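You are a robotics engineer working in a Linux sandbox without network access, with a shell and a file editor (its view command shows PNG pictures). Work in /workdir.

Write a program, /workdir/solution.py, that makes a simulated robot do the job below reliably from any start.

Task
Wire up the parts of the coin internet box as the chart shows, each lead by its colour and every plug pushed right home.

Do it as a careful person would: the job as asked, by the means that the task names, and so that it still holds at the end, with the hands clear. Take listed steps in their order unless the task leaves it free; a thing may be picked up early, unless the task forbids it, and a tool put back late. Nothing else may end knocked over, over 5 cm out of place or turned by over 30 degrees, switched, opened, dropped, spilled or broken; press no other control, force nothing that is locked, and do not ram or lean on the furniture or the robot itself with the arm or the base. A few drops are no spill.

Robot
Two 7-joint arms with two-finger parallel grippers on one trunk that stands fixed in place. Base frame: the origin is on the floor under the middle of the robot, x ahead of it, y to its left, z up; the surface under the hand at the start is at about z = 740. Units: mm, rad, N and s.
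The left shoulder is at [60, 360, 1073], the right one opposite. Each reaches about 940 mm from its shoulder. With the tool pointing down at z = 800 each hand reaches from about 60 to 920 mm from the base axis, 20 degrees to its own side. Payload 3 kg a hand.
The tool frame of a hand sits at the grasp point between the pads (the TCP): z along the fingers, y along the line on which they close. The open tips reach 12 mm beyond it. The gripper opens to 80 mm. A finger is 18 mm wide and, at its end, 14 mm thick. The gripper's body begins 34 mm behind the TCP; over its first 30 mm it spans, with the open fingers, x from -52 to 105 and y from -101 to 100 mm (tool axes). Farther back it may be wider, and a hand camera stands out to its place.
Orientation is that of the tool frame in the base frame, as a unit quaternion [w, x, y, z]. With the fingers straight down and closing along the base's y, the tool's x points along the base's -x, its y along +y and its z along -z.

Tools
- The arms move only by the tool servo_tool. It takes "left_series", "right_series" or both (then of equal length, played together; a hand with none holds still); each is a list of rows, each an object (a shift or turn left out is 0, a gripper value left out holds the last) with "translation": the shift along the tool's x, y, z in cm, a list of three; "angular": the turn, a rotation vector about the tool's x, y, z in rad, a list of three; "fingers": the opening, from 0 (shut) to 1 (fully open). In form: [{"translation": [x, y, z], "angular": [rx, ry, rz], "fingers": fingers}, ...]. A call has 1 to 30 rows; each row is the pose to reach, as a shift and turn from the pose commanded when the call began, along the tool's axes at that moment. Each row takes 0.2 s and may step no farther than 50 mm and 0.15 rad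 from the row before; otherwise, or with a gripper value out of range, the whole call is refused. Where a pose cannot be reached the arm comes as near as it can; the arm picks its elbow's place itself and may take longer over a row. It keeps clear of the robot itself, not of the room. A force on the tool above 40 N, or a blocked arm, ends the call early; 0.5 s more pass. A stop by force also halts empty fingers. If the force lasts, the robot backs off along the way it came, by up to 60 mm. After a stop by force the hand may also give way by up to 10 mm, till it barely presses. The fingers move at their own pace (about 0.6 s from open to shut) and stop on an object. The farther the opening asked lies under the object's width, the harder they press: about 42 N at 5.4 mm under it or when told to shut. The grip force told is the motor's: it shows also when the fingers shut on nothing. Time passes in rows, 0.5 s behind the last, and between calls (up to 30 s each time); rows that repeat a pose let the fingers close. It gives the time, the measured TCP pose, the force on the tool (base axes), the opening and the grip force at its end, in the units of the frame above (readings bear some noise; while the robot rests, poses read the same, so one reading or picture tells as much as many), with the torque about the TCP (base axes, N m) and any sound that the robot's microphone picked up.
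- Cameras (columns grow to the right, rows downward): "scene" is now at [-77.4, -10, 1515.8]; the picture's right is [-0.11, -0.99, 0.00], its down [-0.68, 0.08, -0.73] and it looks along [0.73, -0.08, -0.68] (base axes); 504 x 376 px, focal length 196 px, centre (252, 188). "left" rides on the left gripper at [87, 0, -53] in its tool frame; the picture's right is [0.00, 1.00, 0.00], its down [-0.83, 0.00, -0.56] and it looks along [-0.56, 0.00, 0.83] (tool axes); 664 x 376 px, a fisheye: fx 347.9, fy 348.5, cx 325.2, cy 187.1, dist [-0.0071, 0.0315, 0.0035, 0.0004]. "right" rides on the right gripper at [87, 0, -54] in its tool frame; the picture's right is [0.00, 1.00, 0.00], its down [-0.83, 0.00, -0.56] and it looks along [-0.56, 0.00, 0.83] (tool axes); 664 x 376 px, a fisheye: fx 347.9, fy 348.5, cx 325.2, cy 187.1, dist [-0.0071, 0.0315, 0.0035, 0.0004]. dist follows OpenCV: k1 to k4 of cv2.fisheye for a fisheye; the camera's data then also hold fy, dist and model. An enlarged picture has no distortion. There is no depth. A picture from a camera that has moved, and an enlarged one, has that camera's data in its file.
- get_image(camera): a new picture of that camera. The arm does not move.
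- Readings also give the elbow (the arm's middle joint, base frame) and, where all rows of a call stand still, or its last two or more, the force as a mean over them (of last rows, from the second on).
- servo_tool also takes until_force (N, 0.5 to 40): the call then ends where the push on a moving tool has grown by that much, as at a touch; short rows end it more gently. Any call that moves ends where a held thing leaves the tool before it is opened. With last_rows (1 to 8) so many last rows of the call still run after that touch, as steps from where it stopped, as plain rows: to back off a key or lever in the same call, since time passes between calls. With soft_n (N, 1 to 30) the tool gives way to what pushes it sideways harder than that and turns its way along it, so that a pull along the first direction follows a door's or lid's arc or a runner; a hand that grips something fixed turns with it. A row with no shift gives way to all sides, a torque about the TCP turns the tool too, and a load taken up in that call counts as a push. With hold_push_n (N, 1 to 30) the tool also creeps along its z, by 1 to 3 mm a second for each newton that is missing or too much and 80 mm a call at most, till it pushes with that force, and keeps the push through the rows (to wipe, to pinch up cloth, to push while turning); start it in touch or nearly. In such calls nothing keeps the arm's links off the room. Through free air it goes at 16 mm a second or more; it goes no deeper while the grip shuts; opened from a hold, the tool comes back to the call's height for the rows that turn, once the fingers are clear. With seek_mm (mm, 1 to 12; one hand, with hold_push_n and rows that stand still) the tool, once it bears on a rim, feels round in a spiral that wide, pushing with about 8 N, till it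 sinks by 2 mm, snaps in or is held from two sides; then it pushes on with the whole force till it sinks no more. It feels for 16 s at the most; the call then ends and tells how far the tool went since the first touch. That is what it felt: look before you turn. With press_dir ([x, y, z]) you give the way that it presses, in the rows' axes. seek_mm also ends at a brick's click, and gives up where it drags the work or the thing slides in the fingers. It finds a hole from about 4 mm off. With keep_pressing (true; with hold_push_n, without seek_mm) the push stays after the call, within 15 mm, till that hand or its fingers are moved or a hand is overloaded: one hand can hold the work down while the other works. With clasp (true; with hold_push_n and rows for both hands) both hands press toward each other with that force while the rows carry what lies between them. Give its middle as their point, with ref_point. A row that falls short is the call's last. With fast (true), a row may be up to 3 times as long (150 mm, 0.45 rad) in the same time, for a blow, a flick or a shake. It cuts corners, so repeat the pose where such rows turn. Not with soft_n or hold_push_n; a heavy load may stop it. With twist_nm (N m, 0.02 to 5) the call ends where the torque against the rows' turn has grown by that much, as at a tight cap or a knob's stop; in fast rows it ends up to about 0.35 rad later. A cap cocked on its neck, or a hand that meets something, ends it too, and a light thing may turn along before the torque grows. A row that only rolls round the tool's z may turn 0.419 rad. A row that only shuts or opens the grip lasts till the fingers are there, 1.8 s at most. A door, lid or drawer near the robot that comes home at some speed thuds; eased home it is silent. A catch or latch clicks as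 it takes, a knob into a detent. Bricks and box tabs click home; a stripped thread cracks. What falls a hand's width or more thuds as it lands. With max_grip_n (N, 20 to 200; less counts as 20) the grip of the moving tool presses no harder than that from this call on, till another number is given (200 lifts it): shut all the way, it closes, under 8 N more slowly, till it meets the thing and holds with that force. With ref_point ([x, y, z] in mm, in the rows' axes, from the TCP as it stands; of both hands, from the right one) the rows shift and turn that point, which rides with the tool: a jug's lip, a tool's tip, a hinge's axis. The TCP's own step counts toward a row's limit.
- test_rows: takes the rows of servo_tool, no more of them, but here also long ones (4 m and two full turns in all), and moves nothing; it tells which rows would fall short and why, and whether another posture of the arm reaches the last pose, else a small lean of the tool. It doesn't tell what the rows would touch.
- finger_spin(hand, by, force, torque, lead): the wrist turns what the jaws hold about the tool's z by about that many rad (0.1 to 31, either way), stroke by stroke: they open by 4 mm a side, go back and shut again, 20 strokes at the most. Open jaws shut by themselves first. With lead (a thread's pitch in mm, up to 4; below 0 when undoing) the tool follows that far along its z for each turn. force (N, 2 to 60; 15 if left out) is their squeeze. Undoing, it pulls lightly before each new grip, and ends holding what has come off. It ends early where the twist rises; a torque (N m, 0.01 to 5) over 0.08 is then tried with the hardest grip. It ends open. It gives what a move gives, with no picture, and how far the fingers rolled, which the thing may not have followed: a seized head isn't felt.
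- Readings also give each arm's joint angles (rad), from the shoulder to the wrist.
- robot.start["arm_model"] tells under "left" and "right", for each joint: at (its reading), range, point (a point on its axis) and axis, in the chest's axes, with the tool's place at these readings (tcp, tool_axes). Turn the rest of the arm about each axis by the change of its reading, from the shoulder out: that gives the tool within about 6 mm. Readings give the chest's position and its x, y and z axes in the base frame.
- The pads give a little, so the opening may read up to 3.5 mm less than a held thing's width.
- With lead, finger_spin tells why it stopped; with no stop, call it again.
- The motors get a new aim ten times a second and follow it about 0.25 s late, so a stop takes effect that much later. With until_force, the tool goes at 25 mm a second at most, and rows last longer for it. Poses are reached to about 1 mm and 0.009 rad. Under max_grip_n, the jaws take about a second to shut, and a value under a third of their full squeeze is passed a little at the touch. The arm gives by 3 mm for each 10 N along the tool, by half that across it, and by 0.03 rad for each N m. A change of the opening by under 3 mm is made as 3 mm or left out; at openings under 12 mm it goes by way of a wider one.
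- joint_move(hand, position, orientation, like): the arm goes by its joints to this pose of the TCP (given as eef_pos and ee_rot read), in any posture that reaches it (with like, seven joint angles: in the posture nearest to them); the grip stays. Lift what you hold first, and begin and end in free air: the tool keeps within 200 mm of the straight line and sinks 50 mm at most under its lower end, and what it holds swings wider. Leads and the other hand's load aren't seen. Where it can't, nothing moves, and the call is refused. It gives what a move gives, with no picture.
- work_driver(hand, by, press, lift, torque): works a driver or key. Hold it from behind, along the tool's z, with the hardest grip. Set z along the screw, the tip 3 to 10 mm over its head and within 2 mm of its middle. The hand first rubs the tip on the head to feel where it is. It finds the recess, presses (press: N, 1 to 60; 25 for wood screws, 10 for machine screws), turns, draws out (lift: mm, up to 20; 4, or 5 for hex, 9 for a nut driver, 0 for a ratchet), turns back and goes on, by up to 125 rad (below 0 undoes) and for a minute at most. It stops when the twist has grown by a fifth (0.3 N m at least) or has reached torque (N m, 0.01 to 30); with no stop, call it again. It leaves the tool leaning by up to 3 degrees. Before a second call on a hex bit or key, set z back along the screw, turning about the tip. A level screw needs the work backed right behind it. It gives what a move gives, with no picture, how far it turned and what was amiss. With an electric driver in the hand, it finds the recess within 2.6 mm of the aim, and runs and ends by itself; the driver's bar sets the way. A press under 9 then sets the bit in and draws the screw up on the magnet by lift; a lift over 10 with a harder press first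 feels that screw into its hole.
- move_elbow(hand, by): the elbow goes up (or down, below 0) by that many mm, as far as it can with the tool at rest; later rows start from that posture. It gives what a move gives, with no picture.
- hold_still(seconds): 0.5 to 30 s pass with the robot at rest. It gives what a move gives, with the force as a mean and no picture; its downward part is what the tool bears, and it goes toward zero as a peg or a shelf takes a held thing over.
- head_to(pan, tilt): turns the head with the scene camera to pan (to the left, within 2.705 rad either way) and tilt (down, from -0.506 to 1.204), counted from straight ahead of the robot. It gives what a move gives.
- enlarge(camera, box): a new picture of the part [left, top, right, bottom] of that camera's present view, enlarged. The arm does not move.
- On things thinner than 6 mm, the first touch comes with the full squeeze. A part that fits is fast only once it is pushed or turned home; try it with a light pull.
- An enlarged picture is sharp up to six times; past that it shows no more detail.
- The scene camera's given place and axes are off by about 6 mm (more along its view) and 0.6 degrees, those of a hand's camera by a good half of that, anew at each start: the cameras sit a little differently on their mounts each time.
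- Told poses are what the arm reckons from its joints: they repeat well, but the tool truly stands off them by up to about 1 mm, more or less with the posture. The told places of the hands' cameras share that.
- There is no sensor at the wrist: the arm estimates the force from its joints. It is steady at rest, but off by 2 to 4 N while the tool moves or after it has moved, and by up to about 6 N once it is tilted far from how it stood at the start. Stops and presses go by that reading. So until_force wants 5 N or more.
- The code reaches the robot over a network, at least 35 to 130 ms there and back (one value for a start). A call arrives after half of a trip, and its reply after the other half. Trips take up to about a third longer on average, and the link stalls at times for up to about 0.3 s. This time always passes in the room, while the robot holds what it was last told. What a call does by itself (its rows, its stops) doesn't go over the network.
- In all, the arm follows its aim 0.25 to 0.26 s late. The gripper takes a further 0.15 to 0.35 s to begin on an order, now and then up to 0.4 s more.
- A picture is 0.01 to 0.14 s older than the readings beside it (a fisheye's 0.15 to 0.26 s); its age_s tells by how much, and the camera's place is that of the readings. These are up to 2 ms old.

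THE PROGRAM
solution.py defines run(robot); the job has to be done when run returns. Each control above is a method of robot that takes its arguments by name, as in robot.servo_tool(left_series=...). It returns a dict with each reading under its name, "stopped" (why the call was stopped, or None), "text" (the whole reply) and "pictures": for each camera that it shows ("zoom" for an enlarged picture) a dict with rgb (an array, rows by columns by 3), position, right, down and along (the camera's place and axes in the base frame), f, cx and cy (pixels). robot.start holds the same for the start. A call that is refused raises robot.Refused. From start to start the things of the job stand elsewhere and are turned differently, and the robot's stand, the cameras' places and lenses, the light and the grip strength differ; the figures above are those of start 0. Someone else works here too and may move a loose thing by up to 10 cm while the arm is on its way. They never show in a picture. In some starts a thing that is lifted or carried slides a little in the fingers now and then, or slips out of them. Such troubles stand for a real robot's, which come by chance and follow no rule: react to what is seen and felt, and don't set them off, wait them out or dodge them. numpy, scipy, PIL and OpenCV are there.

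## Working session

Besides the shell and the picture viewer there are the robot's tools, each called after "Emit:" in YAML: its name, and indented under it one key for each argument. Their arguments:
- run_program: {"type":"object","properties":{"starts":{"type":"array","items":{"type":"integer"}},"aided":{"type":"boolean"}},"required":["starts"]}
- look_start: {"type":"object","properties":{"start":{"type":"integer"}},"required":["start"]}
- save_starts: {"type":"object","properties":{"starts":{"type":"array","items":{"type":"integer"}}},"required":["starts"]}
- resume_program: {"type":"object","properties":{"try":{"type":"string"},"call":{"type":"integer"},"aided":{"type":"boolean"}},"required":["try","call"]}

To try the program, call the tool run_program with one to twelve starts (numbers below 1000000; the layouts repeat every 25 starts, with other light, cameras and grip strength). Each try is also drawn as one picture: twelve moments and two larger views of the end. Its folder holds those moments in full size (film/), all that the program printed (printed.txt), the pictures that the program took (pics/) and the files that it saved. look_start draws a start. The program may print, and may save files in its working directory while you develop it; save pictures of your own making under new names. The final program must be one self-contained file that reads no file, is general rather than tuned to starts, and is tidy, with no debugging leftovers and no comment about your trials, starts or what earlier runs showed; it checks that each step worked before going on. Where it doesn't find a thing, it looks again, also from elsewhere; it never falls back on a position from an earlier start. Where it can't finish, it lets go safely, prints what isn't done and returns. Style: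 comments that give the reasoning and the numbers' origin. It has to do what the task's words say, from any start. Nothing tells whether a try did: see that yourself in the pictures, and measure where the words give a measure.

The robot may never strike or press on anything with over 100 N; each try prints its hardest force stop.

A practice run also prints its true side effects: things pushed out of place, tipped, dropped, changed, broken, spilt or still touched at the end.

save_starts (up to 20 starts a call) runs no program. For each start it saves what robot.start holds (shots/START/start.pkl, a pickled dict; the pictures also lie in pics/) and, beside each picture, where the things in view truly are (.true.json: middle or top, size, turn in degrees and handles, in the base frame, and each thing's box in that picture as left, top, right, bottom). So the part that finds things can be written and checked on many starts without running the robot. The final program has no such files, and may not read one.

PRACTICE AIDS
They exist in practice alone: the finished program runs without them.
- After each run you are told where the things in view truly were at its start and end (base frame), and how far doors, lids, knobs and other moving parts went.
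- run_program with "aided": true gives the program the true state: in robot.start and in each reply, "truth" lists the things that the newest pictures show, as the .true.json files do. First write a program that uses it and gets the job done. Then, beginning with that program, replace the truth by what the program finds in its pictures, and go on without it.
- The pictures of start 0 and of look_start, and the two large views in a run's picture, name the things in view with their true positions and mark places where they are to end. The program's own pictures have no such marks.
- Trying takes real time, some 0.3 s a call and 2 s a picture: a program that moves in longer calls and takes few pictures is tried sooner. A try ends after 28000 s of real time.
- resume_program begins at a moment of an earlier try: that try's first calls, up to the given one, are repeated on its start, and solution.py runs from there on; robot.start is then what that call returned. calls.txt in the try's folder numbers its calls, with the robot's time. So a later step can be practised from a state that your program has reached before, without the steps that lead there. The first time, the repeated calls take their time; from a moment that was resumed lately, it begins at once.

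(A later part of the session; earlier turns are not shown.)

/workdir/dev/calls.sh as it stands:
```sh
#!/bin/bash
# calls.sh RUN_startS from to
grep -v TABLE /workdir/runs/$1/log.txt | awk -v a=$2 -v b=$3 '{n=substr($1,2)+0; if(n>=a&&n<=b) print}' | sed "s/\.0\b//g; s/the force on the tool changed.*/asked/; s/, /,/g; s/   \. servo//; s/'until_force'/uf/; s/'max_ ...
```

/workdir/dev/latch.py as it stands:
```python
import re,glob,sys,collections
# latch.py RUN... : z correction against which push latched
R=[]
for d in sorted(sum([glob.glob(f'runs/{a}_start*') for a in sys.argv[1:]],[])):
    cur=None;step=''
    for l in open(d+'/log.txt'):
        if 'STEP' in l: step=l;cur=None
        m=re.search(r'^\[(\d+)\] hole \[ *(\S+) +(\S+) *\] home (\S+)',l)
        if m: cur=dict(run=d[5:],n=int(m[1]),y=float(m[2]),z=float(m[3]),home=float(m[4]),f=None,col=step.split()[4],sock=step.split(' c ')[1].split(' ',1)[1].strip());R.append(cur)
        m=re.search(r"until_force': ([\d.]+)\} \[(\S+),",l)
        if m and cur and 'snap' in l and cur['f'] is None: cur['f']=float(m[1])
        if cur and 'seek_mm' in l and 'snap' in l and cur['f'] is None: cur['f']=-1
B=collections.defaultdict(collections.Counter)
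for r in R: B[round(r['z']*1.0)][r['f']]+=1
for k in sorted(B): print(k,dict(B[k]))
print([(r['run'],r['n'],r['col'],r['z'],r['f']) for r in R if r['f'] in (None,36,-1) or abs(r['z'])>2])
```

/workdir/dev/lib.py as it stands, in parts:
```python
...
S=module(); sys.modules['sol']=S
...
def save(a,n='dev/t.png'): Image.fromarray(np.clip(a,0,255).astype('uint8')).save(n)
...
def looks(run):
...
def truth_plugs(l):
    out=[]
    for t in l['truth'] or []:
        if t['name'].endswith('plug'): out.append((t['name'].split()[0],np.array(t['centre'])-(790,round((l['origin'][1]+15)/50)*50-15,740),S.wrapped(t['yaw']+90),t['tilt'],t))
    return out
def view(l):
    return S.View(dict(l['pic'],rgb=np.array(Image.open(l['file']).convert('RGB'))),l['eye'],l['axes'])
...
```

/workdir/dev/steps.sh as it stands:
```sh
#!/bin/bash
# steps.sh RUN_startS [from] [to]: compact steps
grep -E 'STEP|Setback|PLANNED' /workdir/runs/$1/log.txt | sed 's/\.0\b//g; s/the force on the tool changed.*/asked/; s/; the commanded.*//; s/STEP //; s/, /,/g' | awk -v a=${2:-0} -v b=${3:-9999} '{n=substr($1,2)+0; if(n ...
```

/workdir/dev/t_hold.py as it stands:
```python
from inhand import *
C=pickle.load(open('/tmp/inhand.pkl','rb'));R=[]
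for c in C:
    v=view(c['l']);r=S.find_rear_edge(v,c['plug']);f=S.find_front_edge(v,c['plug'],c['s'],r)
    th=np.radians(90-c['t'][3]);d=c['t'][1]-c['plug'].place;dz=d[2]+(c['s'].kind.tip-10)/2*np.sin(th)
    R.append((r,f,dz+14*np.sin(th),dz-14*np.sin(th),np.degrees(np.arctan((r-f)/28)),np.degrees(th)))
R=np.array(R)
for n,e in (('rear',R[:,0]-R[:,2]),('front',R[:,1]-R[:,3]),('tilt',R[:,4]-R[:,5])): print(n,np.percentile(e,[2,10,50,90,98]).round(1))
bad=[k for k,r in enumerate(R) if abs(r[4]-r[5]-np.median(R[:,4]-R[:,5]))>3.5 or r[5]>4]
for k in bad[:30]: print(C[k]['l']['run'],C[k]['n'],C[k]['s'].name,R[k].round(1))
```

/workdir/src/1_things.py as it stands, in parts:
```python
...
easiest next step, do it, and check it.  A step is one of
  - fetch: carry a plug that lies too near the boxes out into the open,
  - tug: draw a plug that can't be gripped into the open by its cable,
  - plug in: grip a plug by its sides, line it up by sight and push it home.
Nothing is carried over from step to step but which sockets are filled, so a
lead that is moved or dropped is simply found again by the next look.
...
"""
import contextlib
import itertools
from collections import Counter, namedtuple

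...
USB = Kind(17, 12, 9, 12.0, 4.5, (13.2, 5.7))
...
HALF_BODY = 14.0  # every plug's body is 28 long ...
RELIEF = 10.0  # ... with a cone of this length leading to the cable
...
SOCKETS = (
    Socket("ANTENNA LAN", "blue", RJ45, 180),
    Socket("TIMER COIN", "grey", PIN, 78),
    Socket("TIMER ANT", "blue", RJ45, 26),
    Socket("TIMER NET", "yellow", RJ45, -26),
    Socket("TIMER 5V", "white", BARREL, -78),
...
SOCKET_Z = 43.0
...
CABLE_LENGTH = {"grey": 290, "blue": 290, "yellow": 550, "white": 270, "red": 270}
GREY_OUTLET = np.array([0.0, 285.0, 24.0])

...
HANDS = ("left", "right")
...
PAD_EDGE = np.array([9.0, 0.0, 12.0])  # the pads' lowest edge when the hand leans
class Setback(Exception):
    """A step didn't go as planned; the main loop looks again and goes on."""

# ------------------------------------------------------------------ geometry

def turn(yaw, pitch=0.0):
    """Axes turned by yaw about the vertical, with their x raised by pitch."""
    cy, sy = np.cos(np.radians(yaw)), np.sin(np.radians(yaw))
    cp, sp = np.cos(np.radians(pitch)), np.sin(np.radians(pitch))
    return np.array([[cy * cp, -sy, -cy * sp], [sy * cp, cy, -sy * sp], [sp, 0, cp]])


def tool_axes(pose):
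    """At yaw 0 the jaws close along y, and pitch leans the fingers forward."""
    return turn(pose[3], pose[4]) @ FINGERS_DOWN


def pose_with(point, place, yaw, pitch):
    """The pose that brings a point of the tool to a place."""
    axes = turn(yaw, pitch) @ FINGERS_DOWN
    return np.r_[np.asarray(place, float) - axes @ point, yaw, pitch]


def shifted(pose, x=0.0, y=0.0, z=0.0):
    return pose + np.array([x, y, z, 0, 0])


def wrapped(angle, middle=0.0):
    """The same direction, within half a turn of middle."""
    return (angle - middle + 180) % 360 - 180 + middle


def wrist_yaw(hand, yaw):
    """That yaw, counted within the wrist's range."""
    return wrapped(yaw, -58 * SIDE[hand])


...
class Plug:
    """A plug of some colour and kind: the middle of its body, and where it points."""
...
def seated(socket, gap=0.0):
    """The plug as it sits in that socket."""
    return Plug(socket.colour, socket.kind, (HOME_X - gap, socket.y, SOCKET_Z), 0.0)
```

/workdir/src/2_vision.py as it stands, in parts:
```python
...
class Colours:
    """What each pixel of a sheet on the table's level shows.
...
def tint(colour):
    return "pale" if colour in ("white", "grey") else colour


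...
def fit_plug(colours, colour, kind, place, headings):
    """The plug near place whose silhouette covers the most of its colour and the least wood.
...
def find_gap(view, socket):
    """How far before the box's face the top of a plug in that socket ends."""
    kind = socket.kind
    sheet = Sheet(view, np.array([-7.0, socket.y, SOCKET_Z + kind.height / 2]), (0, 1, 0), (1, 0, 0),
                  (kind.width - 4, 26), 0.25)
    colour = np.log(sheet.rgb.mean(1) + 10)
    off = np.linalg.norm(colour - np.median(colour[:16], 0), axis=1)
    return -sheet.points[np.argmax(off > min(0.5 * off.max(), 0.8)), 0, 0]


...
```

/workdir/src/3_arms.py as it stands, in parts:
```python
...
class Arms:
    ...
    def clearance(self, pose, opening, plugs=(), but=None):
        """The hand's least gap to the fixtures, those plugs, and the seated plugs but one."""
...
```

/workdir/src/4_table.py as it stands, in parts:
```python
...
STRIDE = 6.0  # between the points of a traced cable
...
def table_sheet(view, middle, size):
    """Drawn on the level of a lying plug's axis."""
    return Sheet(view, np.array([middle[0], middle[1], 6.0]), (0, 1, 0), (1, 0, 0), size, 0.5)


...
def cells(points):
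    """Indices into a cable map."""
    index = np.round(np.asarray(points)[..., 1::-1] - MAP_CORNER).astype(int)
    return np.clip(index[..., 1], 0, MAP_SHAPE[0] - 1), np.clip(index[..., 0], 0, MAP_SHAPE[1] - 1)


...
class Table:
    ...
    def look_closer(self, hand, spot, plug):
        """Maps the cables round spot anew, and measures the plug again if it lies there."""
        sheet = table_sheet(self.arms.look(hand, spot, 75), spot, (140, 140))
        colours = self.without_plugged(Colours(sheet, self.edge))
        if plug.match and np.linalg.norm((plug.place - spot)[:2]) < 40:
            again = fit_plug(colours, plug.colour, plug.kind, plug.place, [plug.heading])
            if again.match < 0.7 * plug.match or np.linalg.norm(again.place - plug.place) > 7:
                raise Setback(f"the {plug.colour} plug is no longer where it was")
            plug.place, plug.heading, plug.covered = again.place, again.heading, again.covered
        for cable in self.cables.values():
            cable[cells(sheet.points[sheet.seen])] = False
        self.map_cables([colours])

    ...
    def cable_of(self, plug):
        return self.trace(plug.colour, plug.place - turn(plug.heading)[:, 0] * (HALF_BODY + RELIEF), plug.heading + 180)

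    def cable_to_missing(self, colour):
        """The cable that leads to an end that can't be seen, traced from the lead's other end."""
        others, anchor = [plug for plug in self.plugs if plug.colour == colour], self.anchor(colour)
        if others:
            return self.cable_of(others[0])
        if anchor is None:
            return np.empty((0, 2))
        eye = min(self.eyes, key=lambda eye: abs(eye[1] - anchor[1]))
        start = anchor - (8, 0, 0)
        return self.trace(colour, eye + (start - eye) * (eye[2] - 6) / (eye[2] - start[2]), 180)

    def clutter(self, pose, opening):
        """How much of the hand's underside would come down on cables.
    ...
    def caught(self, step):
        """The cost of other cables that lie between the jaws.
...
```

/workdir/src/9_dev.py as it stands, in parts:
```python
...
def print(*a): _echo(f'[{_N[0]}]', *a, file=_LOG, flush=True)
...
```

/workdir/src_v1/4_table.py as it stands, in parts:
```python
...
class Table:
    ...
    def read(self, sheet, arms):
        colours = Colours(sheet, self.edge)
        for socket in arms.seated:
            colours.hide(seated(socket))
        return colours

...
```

```bash
cd /workdir; sed -i 's|    return -sheet.points\[np.argmax(off > min(0.5 \* off.max(), 0.8)), 0, 0\]|    return -sheet.points[np.argmax(off > min(0.5 * off.max(), 0.8)), 0, 0] - 1.2  # its edges are rounded|' src/2_vision.py; dev/steps.sh 016_start110 0 340 | cut -c1-110; python3 dev/mosaic.py 016_start110 21 111 160 202 240 320
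```

```text
[24] fetch grey left [-94,51] -94 pose [-95,51,23,-4,25] o 64 c 0.3 [-128,61,23,22,25]
[42] fetch white left [-70,30] 96 pose [-70,30,23,6,25] o 64 c 0.6 [-120,-8,23,-22,25]
[60] fetch blue left [-44,172] 103 pose [-44,172,23,13,25] o 64 c 0.8 [-136,193,23,-22,25]
[78] fetch blue right [-34,-116] -60 pose [-35,-117,24,16,29] o 64 c 3.3 [-145,-127,24,16,29]
[96] fetch white right [-32,-292] -60 pose [-33,-293,24,16,29] o 64 c 3.3 [-137,-293,24,16,29]
[114] plug in red right [-120,-498] -91 pose [-120,-494,17,-91,25] o 28 c 0 MODEM 12V
[138] plug in grey left [-126,62] -101 pose [-125,66,17,-101,25] o 28 c 0 TIMER COIN
[161] tug blue right [-76,173] 105 pose [-83,26,13,28,0] o 24 c 5.4 [-130,-94,16,51,0]
[179] plug in blue right [-180,-257] -67 pose [-182,-250,20,-67,28] o 31 c 2 TIMER ANT
[203] tug blue right [-20,114] 62 pose [-93,20,13,38,0] o 24 c 3.7 [-170,-25,16,41,0]
[206] Setback: the fingers landed on something by the blue lead
[217] plug in red right [-107,-152] 58 pose [-109,-156,19,58,25] o 20 c 2 POWER UNIT 12V
[240] plug in white right [-128,-297] -91 pose [-128,-293,17,-91,25] o 33 c 0.3 POWER UNIT 5V
[245] Setback: stopped in row 17 (right hand): asked
[251] Setback: stopped in row 2 (right hand): asked
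[262] plug in blue left [-36,154] 40 pose [-44,148,18,16,31] o 43 c 2.6 ANTENNA LAN
[263] Setback: the left hand's way is not clear
[271] plug in yellow right [-180,129] 89 pose [-181,125,17,89,25] o 31 c 0 TIMER NET
[294] plug in yellow right [-192,-507] -85 pose [-193,-503,17,-85,25] o 31 c 0 MODEM LAN
[317] plug in blue right [-36,154] 39 pose [-44,149,18,15,31] o 43 c 5.2 ANTENNA LAN
[322] Setback: stopped in row 7 (right hand): asked
[334] tug blue left [-31,180] 39 pose [-97,114,13,39,0] o 24 c 3.6 [-180,-21,16,30,0]
```

View /workdir/dev/t.png

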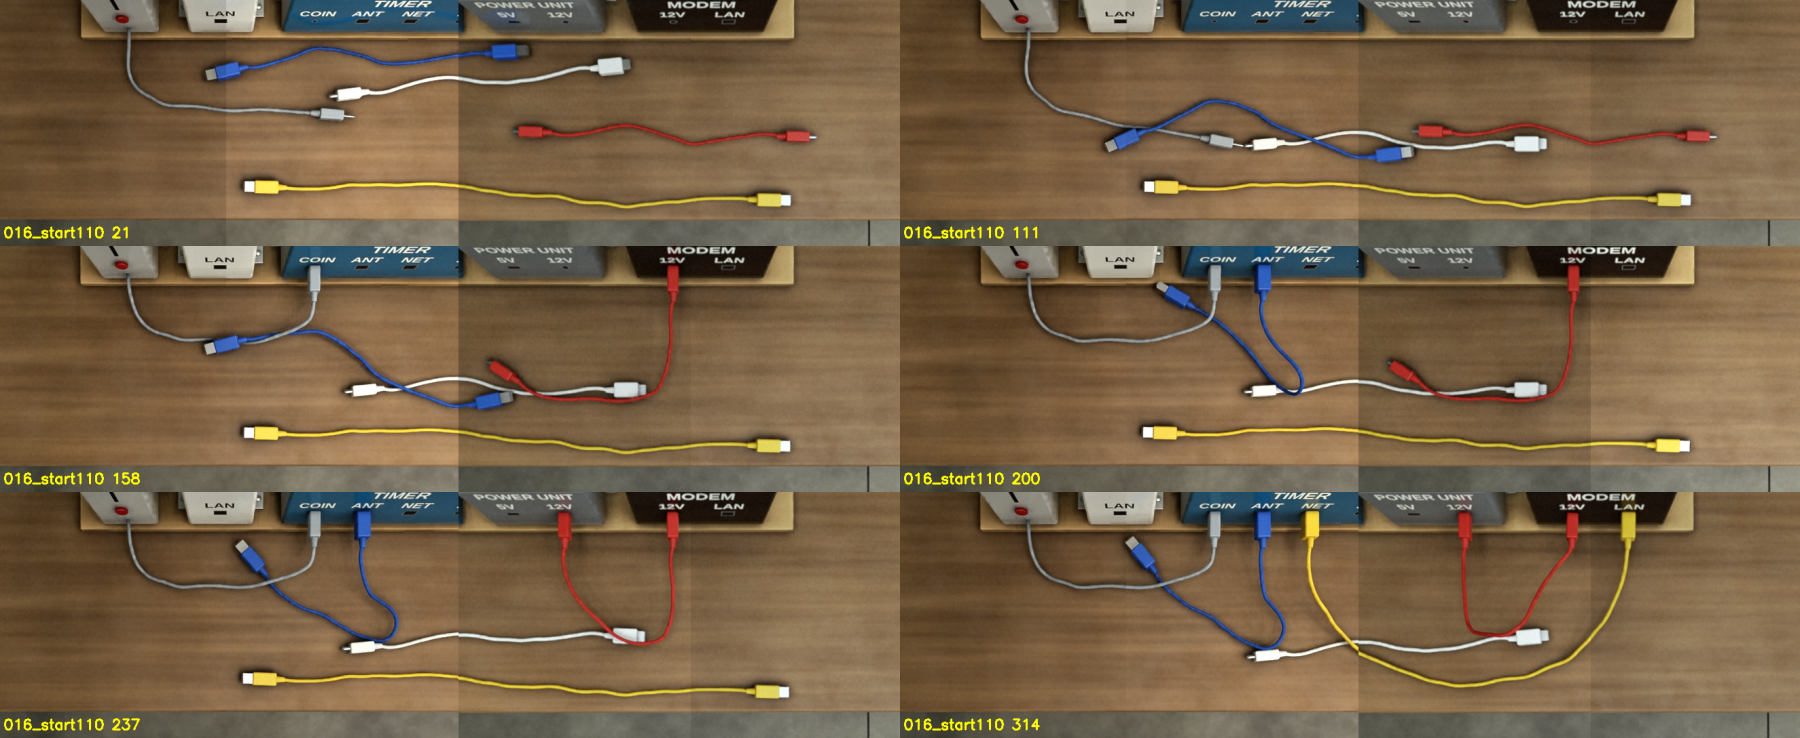

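```bash
cd /workdir
dev/calls.sh 015_start5 288 305 120; ls runs/015_start5/film | tail -4; python3 - <<'E'
from PIL import Image
im=Image.open('/workdir/runs/015_start5/film.png');print(im.size)
w,h=im.size; im.crop((0,int(h*.55),w,h)).resize((1400,int(1400*h*.45/w))).save('/workdir/dev/t.png')
E
```

```text
[290] l 6 [-231,392.5,399.9] F [0.9,-1.2,-0.9] o 79.9 
[291] r 15 [-164.7,114.7,230.6] F [-0.7,-0.3,-1.5] o 79.9 
[292] STEP plug in yellow right [-134,119] 103 pose [-132,109,20,103,31] o 31 c 13.3 TIMER NET
[294] r 20 [-130.3,109,34.3] F [-0.3,-2.2,0.5] o 30.7 
[295] r 8 {uf: 7} [-130,109.1,21.5] F [1.2,-0.6,5] o 31 
[296] r 1 {mg: 200} [-129.4,109.4,21.3] F [1.4,-2.4,2.5] o 13.9 
[297] r 24 {uf: 12} [-101.7,2.3,81] F [0.2,5.4,-1] o 13.9 row 17 : F asked
[297] Setback: stopped in row 17 : asked
[298] r 14 {uf: 18} [-131.3,106.5,34.3] F [-0.6,-1.5,-0.1] o 13.9 
[299] r 8 {uf: 7} [-131,106.9,21.5] F [0.5,-1,2.5] o 13.9 
[300] r 1 {mg: 200} [-131.2,107.8,20.7] F [0.4,-0.4,-1.4] o 30.7 
[301] r 1 {mg: 200} [-131.3,107.8,20.5] F [0.6,-0.4,-1.3] o 30.7 
[302] r 4 {uf: 12} [-141.3,107.5,78.9] F [-0.1,-0.3,-1] o 30.7 
[303] r 2 {uf: 12} [-148.7,107.3,129.8] F [3,0.3,-6.1] o 79.9 row 2 : F asked
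[303] Setback: stopped in row 2 : asked
[304] r 8 {uf: 12} [-148.5,107.9,101.4] F [1,-2.2,-1.5] o 79.9 
[305] r 2 {uf: 12} [-148.7,107.1,131.4] F [3.3,0.8,-6.1] o 79.9 row 1 : F asked
[305] Setback: stopped in row 1 : asked
08_340s.png
09_433s.png
10_550s.png
11_667s.png
(1280, 1000)
```

View /workdir/dev/t.png

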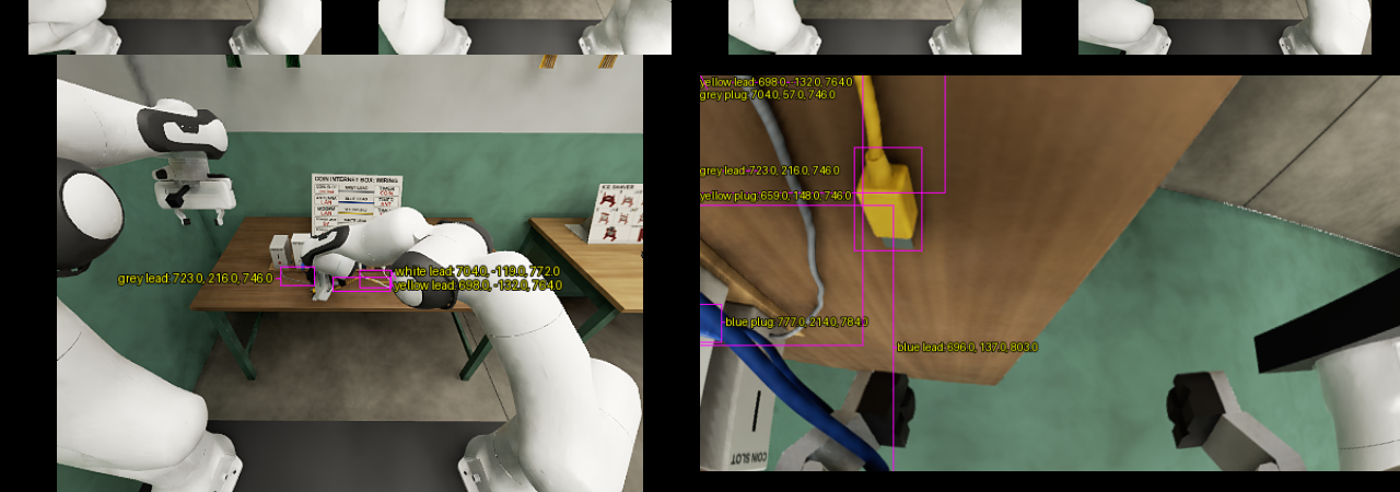

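```bash
cd /workdir; grep -E '^\[(17[0-9]|18[0-7])\] (TABLE|PLANNED|Set)' runs/016_start112/log.txt | cut -c1-150; cat > /tmp/a.py <<'E'
import sys; sys.path.insert(0,'dev')
from lib import *
L=[l for l in looks('016_start112') if l['span']==75 and 170<l['n']<190]
l=L[0];v=view(l);sh=S.table_sheet(v,l['target'],(140,140));c=S.Colours(sh,-220)
p=S.fit_plug(c,'red',S.BARREL,np.r_[l['target'][:2],6],range(0,360,15));print(p.place,p.heading,p.match,[(t[1],t[2],t[3]) for t in truth_plugs(l) if t[0]=='red'])
save(np.hstack([sh.rgb,c.share['red'][...,None].repeat(3,2)*255])[::-1,::-1])
E
python3 /tmp/a.py
```

```text
[176] TABLE r(-92,-179|46|0.6) w(-154,12|70|1.0) y(-175,-419|-88|1.1) y(-195,173|92|1.2)  | b180:0.5 g78:-0.5 b26:0.5 w-182:0.0 r-355:1.5
[179] Setback: the red plug is no longer where it was
[184] TABLE r(-92,-178|49|0.6) w(-154,12|71|1.0) y(-175,-418|-88|1.1) y(-195,173|92|1.2)  | b180:1.5 g78:0.0 b26:1.0 w-182:0.0 r-355:0.0
[187] Setback: the red plug is no longer where it was
[ -86.30765203 -172.29953004    6.        ] 52.0 0.8231134659204727 [(array([ -87., -172.,    6.]), 52.0, 90), (array([ -14., -355.,   43.]), 0.0, 90)]
```

View /workdir/dev/t.png

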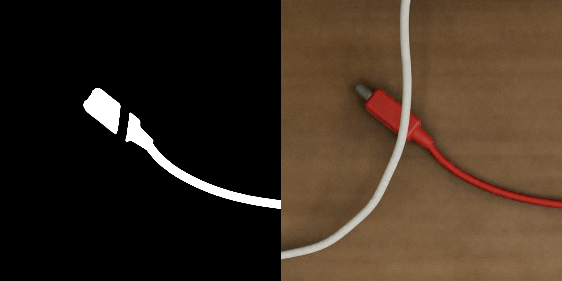

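```bash
cd /workdir; cp -r src src_v2; git init -q . 2>/dev/null; rm -rf .git; mv src/5_plan.py src/6_plan.py; mv src/6_work.py src/7_work.py
cat > src/5_ahead.py <<'E'
# -------------------------------------------------------------- looking ahead
# The order matters: a lead that is plugged in comes to lie over those that are still
# loose.  Cables are modelled as a few straight pieces on the table's plan.  Every
# place here may be an array of places, so that all spots for a plug are rated at once.

OPEN_X = -112.0  # from here outward the hand, 101 to each side, fits across any plug
KNEE_X = -125.0  # a plugged-in cable hangs straight out about this far before it bends aside
MOVE_COST = 3.5  # of moving a plug without plugging it in


def near_boxes(places):
    """Whether a plug there has to be fetched before it can be gripped by its sides."""
    return (places[..., 0] > OPEN_X + 6) & (places[..., 1] > -540) & (places[..., 1] < 400)


def ends_of(colour):
    """The y of a lead's left and right end when it is plugged in."""
    return [GREY_OUTLET[1]] * (colour == "grey") + [socket.y for socket in SOCKETS if socket.colour == colour]


def loop_of(colour):
    (left, right), depth = ends_of(colour), LOOP_DEPTH[colour]
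    bend = min((left - right) / 3, depth / 2)
    return np.array([(0, left), (bend - depth, left), (-depth, left - bend),
                     (-depth, right + bend), (bend - depth, right), (0, right)])


def in_loop(colour, places):
    """Whether places lie inside a short lead's loop, which hangs in the air and leaves no room for a hand."""
    left, right = ends_of(colour)
    inside = (places[..., 1] < left) & (places[..., 1] > right) & (places[..., 0] > -LOOP_DEPTH[colour])
    return inside & (colour != "yellow")


def tethered(place, post, length):
    """The place, drawn toward post till it is no farther from it than length."""
    way = place - post
    return post + way * np.minimum(1, length / (np.linalg.norm(way, axis=-1, keepdims=True) + 1e-9))


def distance_to_line(place, corners):
    distances = []
    for a, b in zip(corners, corners[1:]):
        share = ((place - a) * (b - a)).sum(-1) / (((b - a) ** 2).sum(-1) + 1e-9)
        distances.append(np.linalg.norm(a + np.clip(share, 0, 1)[..., None] * (b - a) - place, axis=-1))
    return functools.reduce(np.minimum, distances)


def crosses(start, end, corners):
    """Whether the stretch from start to end crosses the line through the corners."""
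    def side(a, b, place):
        return (b - a)[..., 0] * (place - a)[..., 1] > (b - a)[..., 1] * (place - a)[..., 0]

    return sum((side(a, b, start) != side(a, b, end)) & (side(start, end, a) != side(start, end, b))
               for a, b in zip(corners, corners[1:])) > 0


class Outlook:
    """The trouble still to come, if the loose plugs go in in the best order.

    places tells where the plug for each open socket lies, and on_top holds the
    pairs of colours (upper, lower) of leads that lie across each other.
    """

    def __init__(self, places, on_top):
        self.places, self.on_top = places, on_top
        self.leads = {colour: frozenset(socket for socket in places if socket.colour == colour)
                      for colour in CABLE_LENGTH}
        self.hindrance, self.after = functools.cache(self.hindrance), functools.cache(self.after)

    def line(self, colour, done, toward=None):
        """Corners of a lead's cable once its plugs in done are in.  It ends at the plug for toward."""
        loose = sorted(self.leads[colour] - done, key=lambda socket: socket == toward)
        if len(loose) != 1:
            return [self.places[socket] for socket in loose] or loop_of(colour)
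        y = sum(ends_of(colour)) - loose[0].y
        knee, place = np.array([KNEE_X, y]), self.places[loose[0]]
        # From the cone of a seated plug to the knee is 87, and from a cone to its plug's middle 24.
        return [np.array([0, y]), knee, tethered(place, knee, CABLE_LENGTH[colour] - 63) if done else place]

    def hindrance(self, socket, own_done, colour, done):
        """What the lead of that colour does to the plug for socket."""
        start, place = self.line(socket.colour, own_done, socket)[-2:]
        line, closed = self.line(colour, done), done == self.leads[colour]
        on_top = (colour, socket.colour) in self.on_top
        cost = 2.5 * crosses(start, place, line) if on_top and not closed else 0.0  # it would be lifted too
        if done or closed:
            laid = line if closed else [*line[:2], tethered(line[2], line[1], 110)]  # the rest stays as it lies
            covered = np.maximum(np.clip(2 - distance_to_line(place, laid) / 20, 0, 1), closed & in_loop(colour, place))
            # Out in the open a covered plug can be drawn out by its cable; by the boxes, hardly.
            cost = cost + covered * np.where(near_boxes(place), 11.0, 6.0)
            if done or on_top:  # carried over a cable that its own runs under, it would wind round it
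                cost = cost + 3.0 * (crosses(start, place, laid) & crosses(place, np.array([-20, socket.y]), laid))
        return cost

    def starting_with(self, socket, done=frozenset()):
        """The trouble to come if that plug, already within reach, is next."""
        own = self.leads[socket.colour]
        cost = sum(self.hindrance(socket, done & own, colour, done & lead)
                   for colour, lead in self.leads.items() if colour != socket.colour)
        for twin in own - done - {socket}:
            # A twin that is dragged along may end anywhere.  And a twist in the cable
            # can roll the last plug over, which does no harm if that is the round one.
            dragged = self.line(socket.colour, frozenset([socket]))[-1] - self.places[twin]
            cost = cost + np.linalg.norm(dragged, axis=-1) / 120 + 4.0 * (twin.kind == USB)
        return cost + self.after(done | {socket})

    def after(self, done=frozenset()):
        costs = [self.starting_with(socket, done) + MOVE_COST * near_boxes(place)
                 for socket, place in self.places.items() if socket not in done]
        return functools.reduce(np.minimum, costs) if costs else 0.0


E
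python3 - <<'E'
p='/workdir/src/1_things.py'; s=open(p).read()
s=s.replace('import contextlib\n','import contextlib\nimport functools\n')
s=s.replace('GREY_OUTLET = ','LOOP_DEPTH = {"grey": 80, "blue": 142, "yellow": 195, "white": 145, "red": 140}  # with both ends in\nGREY_OUTLET = ')
s=s.replace('''  - tug: draw a plug that can't be gripped into the open by its cable,
  - plug in: grip a plug by its sides, line it up by sight and push it home.
''','''  - roll: turn a flat plug that lies on its side back onto its face,
  - tug: draw a plug that can't be gripped into the open by its cable,
  - plug in: grip a plug by its sides, line it up by sight and push it home,
  - press: push home a plug that has come loose in its socket.
''').replace('carry a plug that lies too near the boxes out into the open','carry a plug that lies too near the boxes, or in the way, into the open')
s=s.replace('''# ------------------------------------------------------------------ geometry''','''class OnItsSide(Setback):
    """A flat plug measures as thin as if it lay on its side."""


# ------------------------------------------------------------------ geometry''')
open(p,'w').write(s)

p='/workdir/src/4_table.py'; s=open(p).read()
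s=s.replace("np.linalg.norm(again.place - plug.place) > 7:","np.linalg.norm(again.place - plug.place) > 18:")
s=s.replace('''    def cable_to_missing(self, colour):''','''    def lying_on(self, plug):
        """The colours of the cables that run over that plug's cable."""
        path = self.cable_of(plug)
        along = cells(np.linspace(path[:-1], path[1:], 5))
        hidden = self.gaps[tint(plug.colour)][along] > 1.5
        return {colour for colour in CABLE_LENGTH if (self.cables[tint(colour)][along] & hidden).any()}

    def cable_to_missing(self, colour):''')
open(p,'w').write(s)
E
cat > src/6_plan.py <<'E'
# ------------------------------------------------------------------ planning

# pose and opening are those of the grip; goal is a socket, or the pose at which to let go.
Step = namedtuple("Step", "cost action plug hand pose opening goal")

MARGIN = 1.3  # least gap to anything fixed; the calibrated hand is good to under 1 mm
CARRY = 62.0  # lift that takes a held plug over the seated ones, whose tops are at 50
SHIFT = 26.0  # lift that takes it over lying plugs; no more, since its cable drags what lies on it

# Side grips as (pitch, TCP behind the body's front, cost).  The hand leans so that it clears the
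# boxes' faces, but beyond 33 its camera meets the table.  Only the steep grip clears the antenna.
SIDE_GRIPS = ((25, 18.0, 0.0), (28, 21.0, 0.3), (31, 23.8, 0.6))
# Heights of the pads' lowest edge: deep for a firm hold, or just over a loose cable.
SIDE_HEIGHTS = ((2.8, 0.0), (4.8, 0.5))
# End-to-end pinches as (extra yaw, pitch, the pads' lowest edge short of the plug's axis, cost).
# The steeper ones reach nearer the boxes; the last turn the camera away over their tops.
PINCHES = ((0, 25, 3.5, 0.0), (0, 29, 3.5, 0.3), (0, 33, 3.5, 0.8), (0, 33, 5.0, 1.5), (0, 35, 6.0, 2.5),
           (180, -33, 4.0, 3.0), (180, -36, 5.5, 3.5))
PINCH_HEIGHT, PINCH_OPENING = 8.8, 64.0  # the pads pass over cables, and round a plug 52 long
# A plug held end to end rolls as the hand's pitch changes; past 41 degrees it falls on its face.
ROLLS, ROLL_ANGLE = ((0, 33, 3.5, 0.0), (180, -37, 3.5, 0.0)), 70.0

# Places where a plug may be put, all within the survey's pictures.
SPOT_X, SPOT_Y = np.arange(-216.0, -7, 8), np.arange(-636.0, 441, 12)
SPOTS = np.array(list(itertools.product(SPOT_X, SPOT_Y)))


def nearest_spots(places):
    return (np.abs(places[:, :1] - SPOT_X).argmin(1) * len(SPOT_Y) + np.abs(places[:, 1:2] - SPOT_Y).argmin(1))


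def way_down(pose):
    """Waypoints to just over a grip, coming from the robot's side to stay off the boxes."""
    return [shifted(pose, x=-35, z=85), shifted(pose, x=-6, z=32), shifted(pose, z=15)]


def way_across(pose, goal):
    """From a grip on the table to just over the pose at which to let go."""
    way = [shifted(pose, x=-3, z=12), shifted(pose, x=-12, z=SHIFT)]
    if pose[0] > -53:  # straight out first, since turning takes room
        way.append(np.r_[-65.0, way[-1][1:]])
    return [*way, shifted(goal, z=SHIFT), shifted(goal, z=9)]


def way_to_socket(pose, ready):
    """From a side grip on the table to the pose ready in front of a socket.

    The hand turns to face the boxes while it is still far enough out to do so.
    """
    over = np.r_[min(pose[0] - 6, OPEN_X - 8), pose[1], pose[2] + CARRY, pose[3:]]
    facing = np.r_[-95.0, ready[1], pose[2] + CARRY, ready[3:]]
    return [shifted(pose, z=15), shifted(pose, x=-6, z=32), over, facing, shifted(ready, x=-8, z=8), ready]


def hold_of(plug, pose):
    """Where the middle of the plug is in the tool once the jaws have centred it."""
    return (plug.place - pose[:3]) @ tool_axes(pose) * (1, 0, 1)


def home_pose(step):
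    return pose_with(hold_of(step.plug, step.pose), seated(step.goal).place, 0.0, step.pose[4])


def trailing(chain, goals):
    """Where the far end of a chain ends up when its first link is drawn straight to each goal."""
    links = [np.tile(point, (len(goals), 1)) for point in chain]
    for share in np.linspace(0, 1, 13)[1:]:
        links[0] = chain[0] + share * (goals - chain[0])
        for n in range(1, len(chain)):
            links[n] = tethered(links[n], links[n - 1], np.linalg.norm(chain[n] - chain[n - 1]))
    return links[-1]


def cheapest(steps, is_possible):
    return next(filter(is_possible, sorted(steps, key=lambda step: step.cost)), None)


class Planner:
    """Chooses the next step for one look at the table.

    Costs are in no unit: 1 is a slight drawback, and 10 a likely failure.
    """

    def __init__(self, table, history):
        self.table, self.arms, self.history = table, table.arms, history
        places = {socket: np.array([table.edge, socket.y]) for socket in table.open}  # for plugs not seen
        places.update({self.socket_for(plug): plug.place[:2].copy() for plug in table.plugs})
        on_top = {(colour, plug.colour) for plug in table.plugs for colour in table.lying_on(plug)}
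        self.outlook = Outlook(places, on_top)
        self.prospects = functools.cache(self.prospects)

    def socket_for(self, plug):
        """A lead's left plug goes to its left socket, so that the cable doesn't cross itself."""
        def alike(things):
            return [thing for thing in things if (thing.colour, thing.kind) == (plug.colour, plug.kind)]

        sockets, twins = alike(self.table.open), [twin for twin in alike(self.table.plugs) if twin is not plug]
        if twins:
            return sockets[0] if plug.place[1] > twins[0].place[1] else sockets[-1]
        return min(sockets, key=lambda socket: abs(socket.y - plug.place[1]))

    def prospects(self, socket):
        """How the trouble to come would grow if the plug for that socket were moved to each of SPOTS."""
        now, colour = self.outlook, socket.colour
        places = {**now.places, socket: SPOTS}
        for twin in now.leads[colour] - {socket}:
            places[twin] = tethered(places[twin], SPOTS, CABLE_LENGTH[colour] + 2 * (HALF_BODY + RELIEF))
        return Outlook(places, now.on_top | {(colour, other) for other in CABLE_LENGTH}).after() - now.after()

    def past(self, plug, action):
        """The earlier steps of that kind that left the plug where it is."""
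        return [step for step in self.history if step.action == action and step.plug.colour == plug.colour
                and np.linalg.norm(step.plug.place - plug.place) < 14]

    def fits(self, pose, opening, but=None):
        """Whether the hand can come down to that pose."""
        plugs = [plug for plug in (*self.table.plugs, *self.table.half_in.values()) if plug is not but]
        way = [pose, shifted(pose, z=5), shifted(pose, z=10), *way_down(pose), np.mean(way_down(pose)[:2], 0)]
        return all(self.arms.clearance(at, opening, plugs) >= MARGIN for at in way)

    def priced(self, step):
        """Adds the cost of cables in the way, and of earlier tries, the more so the more alike they were."""
        tries = sum(2.0 + 2.0 * (past.hand == step.hand) * ((np.abs(past.pose - step.pose).max() < (20, 2.5)).sum())
                    for past in self.past(step.plug, step.action))
        return step._replace(cost=step.cost + tries + self.table.caught(step)
                             + self.table.clutter(step.pose, step.opening))

    # Steps that end in a socket.

    def side_grips(self, plug, socket, hands):
        """Ways to take a plug by its sides, camera behind it, that also work at its socket."""
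        for hand, askew, (pitch, back, lean_cost), (height, height_cost) in itertools.product(
                hands, (0, 12, -12, 24, -24), SIDE_GRIPS, SIDE_HEIGHTS):
            # The jaws square up a plug that lies askew, about the middle of the pads' touch.
            yaw = wrist_yaw(hand, plug.heading + askew)
            touch = plug.place + turn(plug.heading)[:, 0] * (HALF_BODY - back + 3)
            pose = pose_with(PAD_EDGE, (0, 0, height), yaw, pitch)
            pose[:2] = (touch - 3 * turn(yaw)[:, 0])[:2]
            step = Step(lean_cost + height_cost + (askew / 17) ** 2, "plug in", plug, hand, pose, None, socket)
            strain = self.arms.strain(hand, pose) + self.arms.strain(hand, home_pose(step))
            if np.isfinite(strain) and self.arms.clearance(home_pose(step), plug.kind.width + 8) >= MARGIN:
                for room, room_cost in ((16, 0.0), (8, 0.6)):
                    opening = plug.kind.width + room + 30 * abs(np.sin(np.radians(askew)))
                    yield step._replace(cost=step.cost + room_cost + strain, opening=opening)

    def plug_in(self, plug, hands=HANDS):
        """The best way to plug it in straight from where it lies, or None."""
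        steps = map(self.priced, self.side_grips(plug, self.socket_for(plug), hands))
        return cheapest(steps, lambda step: self.fits(step.pose, step.opening))

    def press(self, socket):
        """The best way to take hold of a plug that stands in its socket, or None."""
        plug, steps = self.table.half_in[socket], []
        for hand, (pitch, back, cost) in itertools.product(HANDS, SIDE_GRIPS):
            pose = pose_with(PAD_EDGE, (0, socket.y, SOCKET_Z - 3.2), 0.0, pitch)
            pose[0] = plug.place[0] + HALF_BODY - back
            cost += self.arms.strain(hand, pose) + 3 * len(self.past(plug, "press"))
            step = Step(cost, "press", plug, hand, pose, plug.kind.width + 12, socket)
            if np.isfinite(cost) and self.arms.clearance(home_pose(step), step.opening) >= MARGIN:
                steps.append(step)
        return cheapest(steps, lambda step: self.fits(step.pose, step.opening))

    # Steps that end on the table.

    def spot_costs(self, plug, spots):
        """How bad each spot is for that plug: it should be bare, well on the table, and ease what is to come."""
        table = self.table
        around = np.array(list(itertools.product((-14, 0, 14), (-24, -8, 8, 24))))
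        others = np.min([gaps for name, gaps in table.gaps.items() if name != tint(plug.colour)], 0)
        costs = (np.clip(8 - others[cells(spots[:, None] + around)], 0, 8).mean(1) / 2
                 + np.clip(table.edge + 55 - spots[:, 0], 0, None) / 25
                 + np.clip(spots[:, 0] - OPEN_X + 8, 0, 30) / 30
                 + self.prospects(self.socket_for(plug))[nearest_spots(spots)])
        for other in table.plugs:
            if other is not plug:
                costs += np.clip(65 - np.linalg.norm(spots - other.place[:2], axis=1), 0, None) / 16
        costs[(spots[:, 0] < table.edge + 28) | (np.linalg.norm(spots - plug.place[:2], axis=1) < 25)] = np.inf
        return costs

    def too_far(self, colour, places, length):
        """Whether that much cable is too short to reach from the lead's fixed end to each place."""
        anchor = self.table.anchor(colour)
        return anchor is not None and np.hypot(np.linalg.norm(places - anchor[:2], axis=1), anchor[2]) > length - 25

    def can_carry(self, step, goal):
        way = way_across(step.pose, goal)
        return self.fits(goal, step.opening, step.plug) and all(
            self.arms.clearance(at, step.opening) >= MARGIN for at in np.linspace(way[-3], way[-2], 6))

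    def first_with_goal(self, grips, with_goal):
        """The best of the few cheapest grips that fit and have somewhere to go, or None."""
        grips = sorted(map(self.priced, grips), key=lambda step: step.cost)
        grips = itertools.islice((step for step in grips if self.fits(step.pose, step.opening)), 8)
        return cheapest(itertools.islice(filter(None, map(with_goal, grips)), 3), bool)

    def pinches(self, action, plug, hands, sides, kinds, height):
        """Ways to take a plug end to end: the hand then lies along the boxes."""
        for hand, side, askew, (flip, pitch, short, cost) in itertools.product(
                hands, sides, (0, 7, -7, 14, -14), kinds):
            lean = plug.heading + side
            edge = (*(plug.place - short * turn(lean)[:, 0])[:2], height)
            pose = pose_with(PAD_EDGE * (np.sign(pitch), 1, 1), edge, wrist_yaw(hand, lean + askew + flip), pitch)
            cost += (askew / 10) ** 2 + self.arms.strain(hand, pose) + (wrapped(pose[3]) / 130) ** 2
            if np.isfinite(cost) and self.arms.clearance(pose, PINCH_OPENING) >= MARGIN:
                yield Step(cost, action, plug, hand, pose, PINCH_OPENING, None)

    def with_resting_place(self, step):
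        """A pinch with the best pose to put its plug down at, or None.

        That is a good spot from which a side grip works.  The plug is turned somewhat
        toward the boxes, because its cable turns it back when it is let go.
        """
        plug, socket = step.plug, self.socket_for(step.plug)
        heading = np.sign(plug.heading) * max(min(abs(plug.heading), 68), abs(plug.heading) - 55)
        ways = SPOTS - plug.place[:2]
        # A cable follows a pull; pushed back, it buckles in some direction.
        pushed = np.clip(-ways @ turn(plug.heading)[:2, 0] - 30, 0, None)
        costs = self.spot_costs(plug, SPOTS) + np.linalg.norm(ways, axis=1) / 150 + pushed / 40
        backs = SPOTS - (HALF_BODY + RELIEF) * turn(heading)[:2, 0]
        costs[near_boxes(SPOTS) | self.too_far(plug.colour, backs, CABLE_LENGTH[plug.colour])] = np.inf
        middle, height, pitch = plug.place, plug.place[2], step.pose[4]
        if step.action == "roll":  # it is let go just over the table, since the pads then lie beside it
            middle, height = np.r_[middle[:2], plug.kind.width / 2], plug.kind.width / 2 + 3.5
            pitch -= np.sign(pitch) * ROLL_ANGLE
        hold = (middle - step.pose[:3]) @ tool_axes(step.pose)
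        for index in np.argsort(costs)[:200]:
            goal = pose_with(hold, (*SPOTS[index], height), step.pose[3] + heading - plug.heading, pitch)
            cost = costs[index] + self.arms.strain(step.hand, goal)
            if np.isfinite(cost) and self.can_carry(step, goal):
                settled = Plug(plug.colour, plug.kind, (*SPOTS[index], plug.place[2]), heading + np.sign(heading) * 15)
                if any(self.arms.clearance(grip.pose, grip.opening) >= MARGIN
                       for grip in self.side_grips(settled, socket, HANDS)):
                    return step._replace(cost=step.cost + cost, goal=goal)
        return None

    def fetch(self, plug, hands=HANDS):
        """The best way to carry it to a better place, or None."""
        return self.first_with_goal(self.pinches("fetch", plug, hands, (90, -90), PINCHES, PINCH_HEIGHT),
                                    self.with_resting_place)

    def roll(self, plug, hands=HANDS):
        """The best way to roll it off its side, or None.  If its cable has rolled it back, the other way."""
        rolls = sum(step.action == "roll" and step.plug.colour == plug.colour for step in self.history)
        height = plug.kind.width / 2 + 2.9  # the pads just miss the cone
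        return self.first_with_goal(self.pinches("roll", plug, hands, [90 * (-1) ** rolls], ROLLS, height),
                                    self.with_resting_place)

    def cable_grips(self, plug, cable, hands):
        """Ways to take a cable that lies on the table, fingers upright; goal tells at which of its points."""
        for index, hand, flip, askew in itertools.product(
                range(3, min(len(cable) - 2, 50), 2), hands, (0, 180), (0, 25, -25)):
            along = cable[index - 2] - cable[index + 2]
            yaw = wrist_yaw(hand, np.degrees(np.arctan2(along[1], along[0])) + flip + askew)
            pose = np.r_[cable[index], PAD_EDGE[2] + MARGIN + 0.1, yaw, 0.0]
            cost = index * STRIDE / 60 + (askew / 25) ** 2 + self.arms.strain(hand, pose)
            in_view = self.table.gaps[tint(plug.colour)][cells(pose)] < 1
            if np.isfinite(cost) and pose[0] > self.table.edge + 12 and in_view:
                yield Step(cost, "tug", plug, hand, pose, 24.0, index)
                if not askew:
                    yield Step(cost + 0.8, "tug", plug, hand, pose, 14.0, index)

    def with_tug_goal(self, step, cable, unseen):
        """A cable grip with the best pose to draw it to, or None.  unseen: cable beyond the traced part."""
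        plug, index = step.plug, step.goal
        way_out = (cable[0] - cable[2]) / (2 * STRIDE)
        chain = [*cable[index::-4], cable[0] + way_out * (unseen + HALF_BODY + RELIEF)]
        ways = SPOTS[::2] - step.pose[:2]
        ways = ways[(np.linalg.norm(ways, axis=1) < 260) & (np.abs(SPOTS[::2, 1] + 80) < 480)]
        goals = step.pose[:2] + ways
        # What trails is less sure than what is carried, so the goal has to be good for 20 mm more or less.
        costs = np.mean([self.spot_costs(plug, trailing(chain, goals + more * ways / 260)) for more in (-30, 30)], 0)
        costs += np.linalg.norm(ways, axis=1) / 150
        length = CABLE_LENGTH[plug.colour] - index * STRIDE - unseen
        costs[(goals[:, 0] < self.table.edge + 25) | self.too_far(plug.colour, goals, length)] = np.inf
        run = cable[index + 2] - cable[index - 2]
        for best in np.argsort(costs)[:150]:
            swing = wrapped(np.degrees(np.arctan2(ways[best, 1], ways[best, 0]) - np.arctan2(run[1], run[0])))
            goal = np.r_[goals[best], step.pose[2] + 3, step.pose[3] + np.clip(swing, -50, 50), 0.0]
            cost = costs[best] + self.arms.strain(step.hand, goal)
            if np.isfinite(cost) and self.can_carry(step, goal):
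                return step._replace(cost=step.cost + cost, goal=goal)
        return None

    def tug(self, plug, hands=HANDS):
        """The best way to draw it into the open by its cable, or None.  A plug that wasn't seen has no match."""
        if plug.match:
            cable, unseen = self.table.cable_of(plug), 0.0
        else:
            cable = self.table.cable_to_missing(plug.colour)[::-1]
            unseen = np.clip(CABLE_LENGTH[plug.colour] - len(cable) * STRIDE, 10, 120)
        return self.first_with_goal(self.cable_grips(plug, cable, hands),
                                    lambda step: self.with_tug_goal(step, cable, unseen))

    def missing_plugs(self):
        """A stand-in, where its cable was last seen, for each plug that should lie loose and wasn't found."""
        found = {self.socket_for(plug) for plug in self.table.plugs}
        for colour, socket in {socket.colour: socket for socket in self.table.open if socket not in found}.items():
            cable = self.table.cable_to_missing(colour)
            if len(cable):
                yield Plug(colour, socket.kind, (*cable[-1], 6.0), 0.0)

    # The choice.

    def choose(self):
        """The best step of all, or None."""
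        table, outlook = self.table, self.outlook
        options = [(-20, self.press(socket)) for socket in table.half_in]
        # A plug that hangs over the edge comes first.  One that is hidden may yet be uncovered.
        options += [(-20 if plug.place[0] < table.edge + 12 else 8, self.tug(plug)) for plug in self.missing_plugs()]
        stuck = set()
        for plug in table.plugs:
            step = None if self.past(plug, "on its side") else self.plug_in(plug)
            trouble = outlook.starting_with(self.socket_for(plug)) - outlook.after()
            options.append((trouble + 8 * plug.covered, step))
            if step is None or step.cost > 5:
                stuck.add(plug)

        def best():
            return min(((rank + step.cost, step) for rank, step in options if step),
                       key=lambda pair: pair[0], default=(np.inf, None))

        for plug in table.plugs:
            # A move that has to be made anyway is no loss; by the boxes, the outlook already counts it.
            # Every move of a lead makes the next one dearer, so that they come to an end.
            moves = sum(step.plug.colour == plug.colour and step.action != "plug in" for step in self.history)
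            rank = MOVE_COST * (plug not in stuck or near_boxes(plug.place)) + moves / 2
            if rank + self.prospects(self.socket_for(plug)).min() < best()[0] - 1:
                carry = self.roll if self.past(plug, "on its side") else self.fetch
                options.append((rank + 8 * plug.covered, carry(plug)))
                if plug in stuck:
                    options.append((rank + (6 if carry == self.roll else 1.5), self.tug(plug)))
        return best()[1]

    def revise(self, step):
        """The same kind of step by the same hand, planned again on what a closer look showed."""
        if step.action == "press":
            return step
        again = getattr(self, step.action.replace(" ", "_"))(step.plug, [step.hand])
        if again is None or (again.cost > step.cost + 6 and not self.past(step.plug, step.action)):
            raise Setback(f"from near by, the {step.plug.colour} lead can't be gripped as planned")
        return again


E
cat dev/t_plan.py
```

```text
from lib import *
MM=pickle.load(open('dev/mount_eef.pkl','rb'))
class R: pass
def load(s):
    D=pickle.load(open(f'runs/013_start{s}/log.pkl','rb'));L=D['L'];O=np.array([790,D['y0'],740.])
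    r=R();r.start=L[9]['read'];a=S.Arms(r);a.origin=O;a.fixtures=S.FIXTURES
    def view(l):
        h=l['cam'];m=MM[2*s+(h=='right')].copy();m[3:]=np.degrees(m[3:]/100)
        return S.View(l['pic'],*S.camera_pose(np.array(l['read'][h+'_eef_pos'])-O,q2R(l['read'][h+'_ee_rot']),m))
    it=iter((10,9,13,12));a.look=lambda *k:view(L[next(it)])
    return S.Table(a)
def show(k): return 'NONE' if not k else (k.action,k.hand,round(k.cost,1),k.pose.round().tolist(),round(k.opening),k.goal.name if isinstance(k.goal,S.Socket) else k.goal.round().tolist())
if __name__=='__main__':
  for s in map(int,sys.argv[1:]):
    t0=time.time();T=load(s);t1=time.time();P=S.Planner(T,[]);st=P.choose();print(s,T.edge,round(t1-t0,1),round(time.time()-t1,1),st.plug.colour,show(st))
    for p in T.plugs:
        i=P.plug_in(p);f=None if i else P.fetch(p);k=i or f
        t0=time.time();g=P.tug(p)
        print('   ',p.colour,p.place.round()[:2],round(p.heading),len(T.cable_of(p))*6,show(k),'|',show(g),round(time.time()-t0,1))
```

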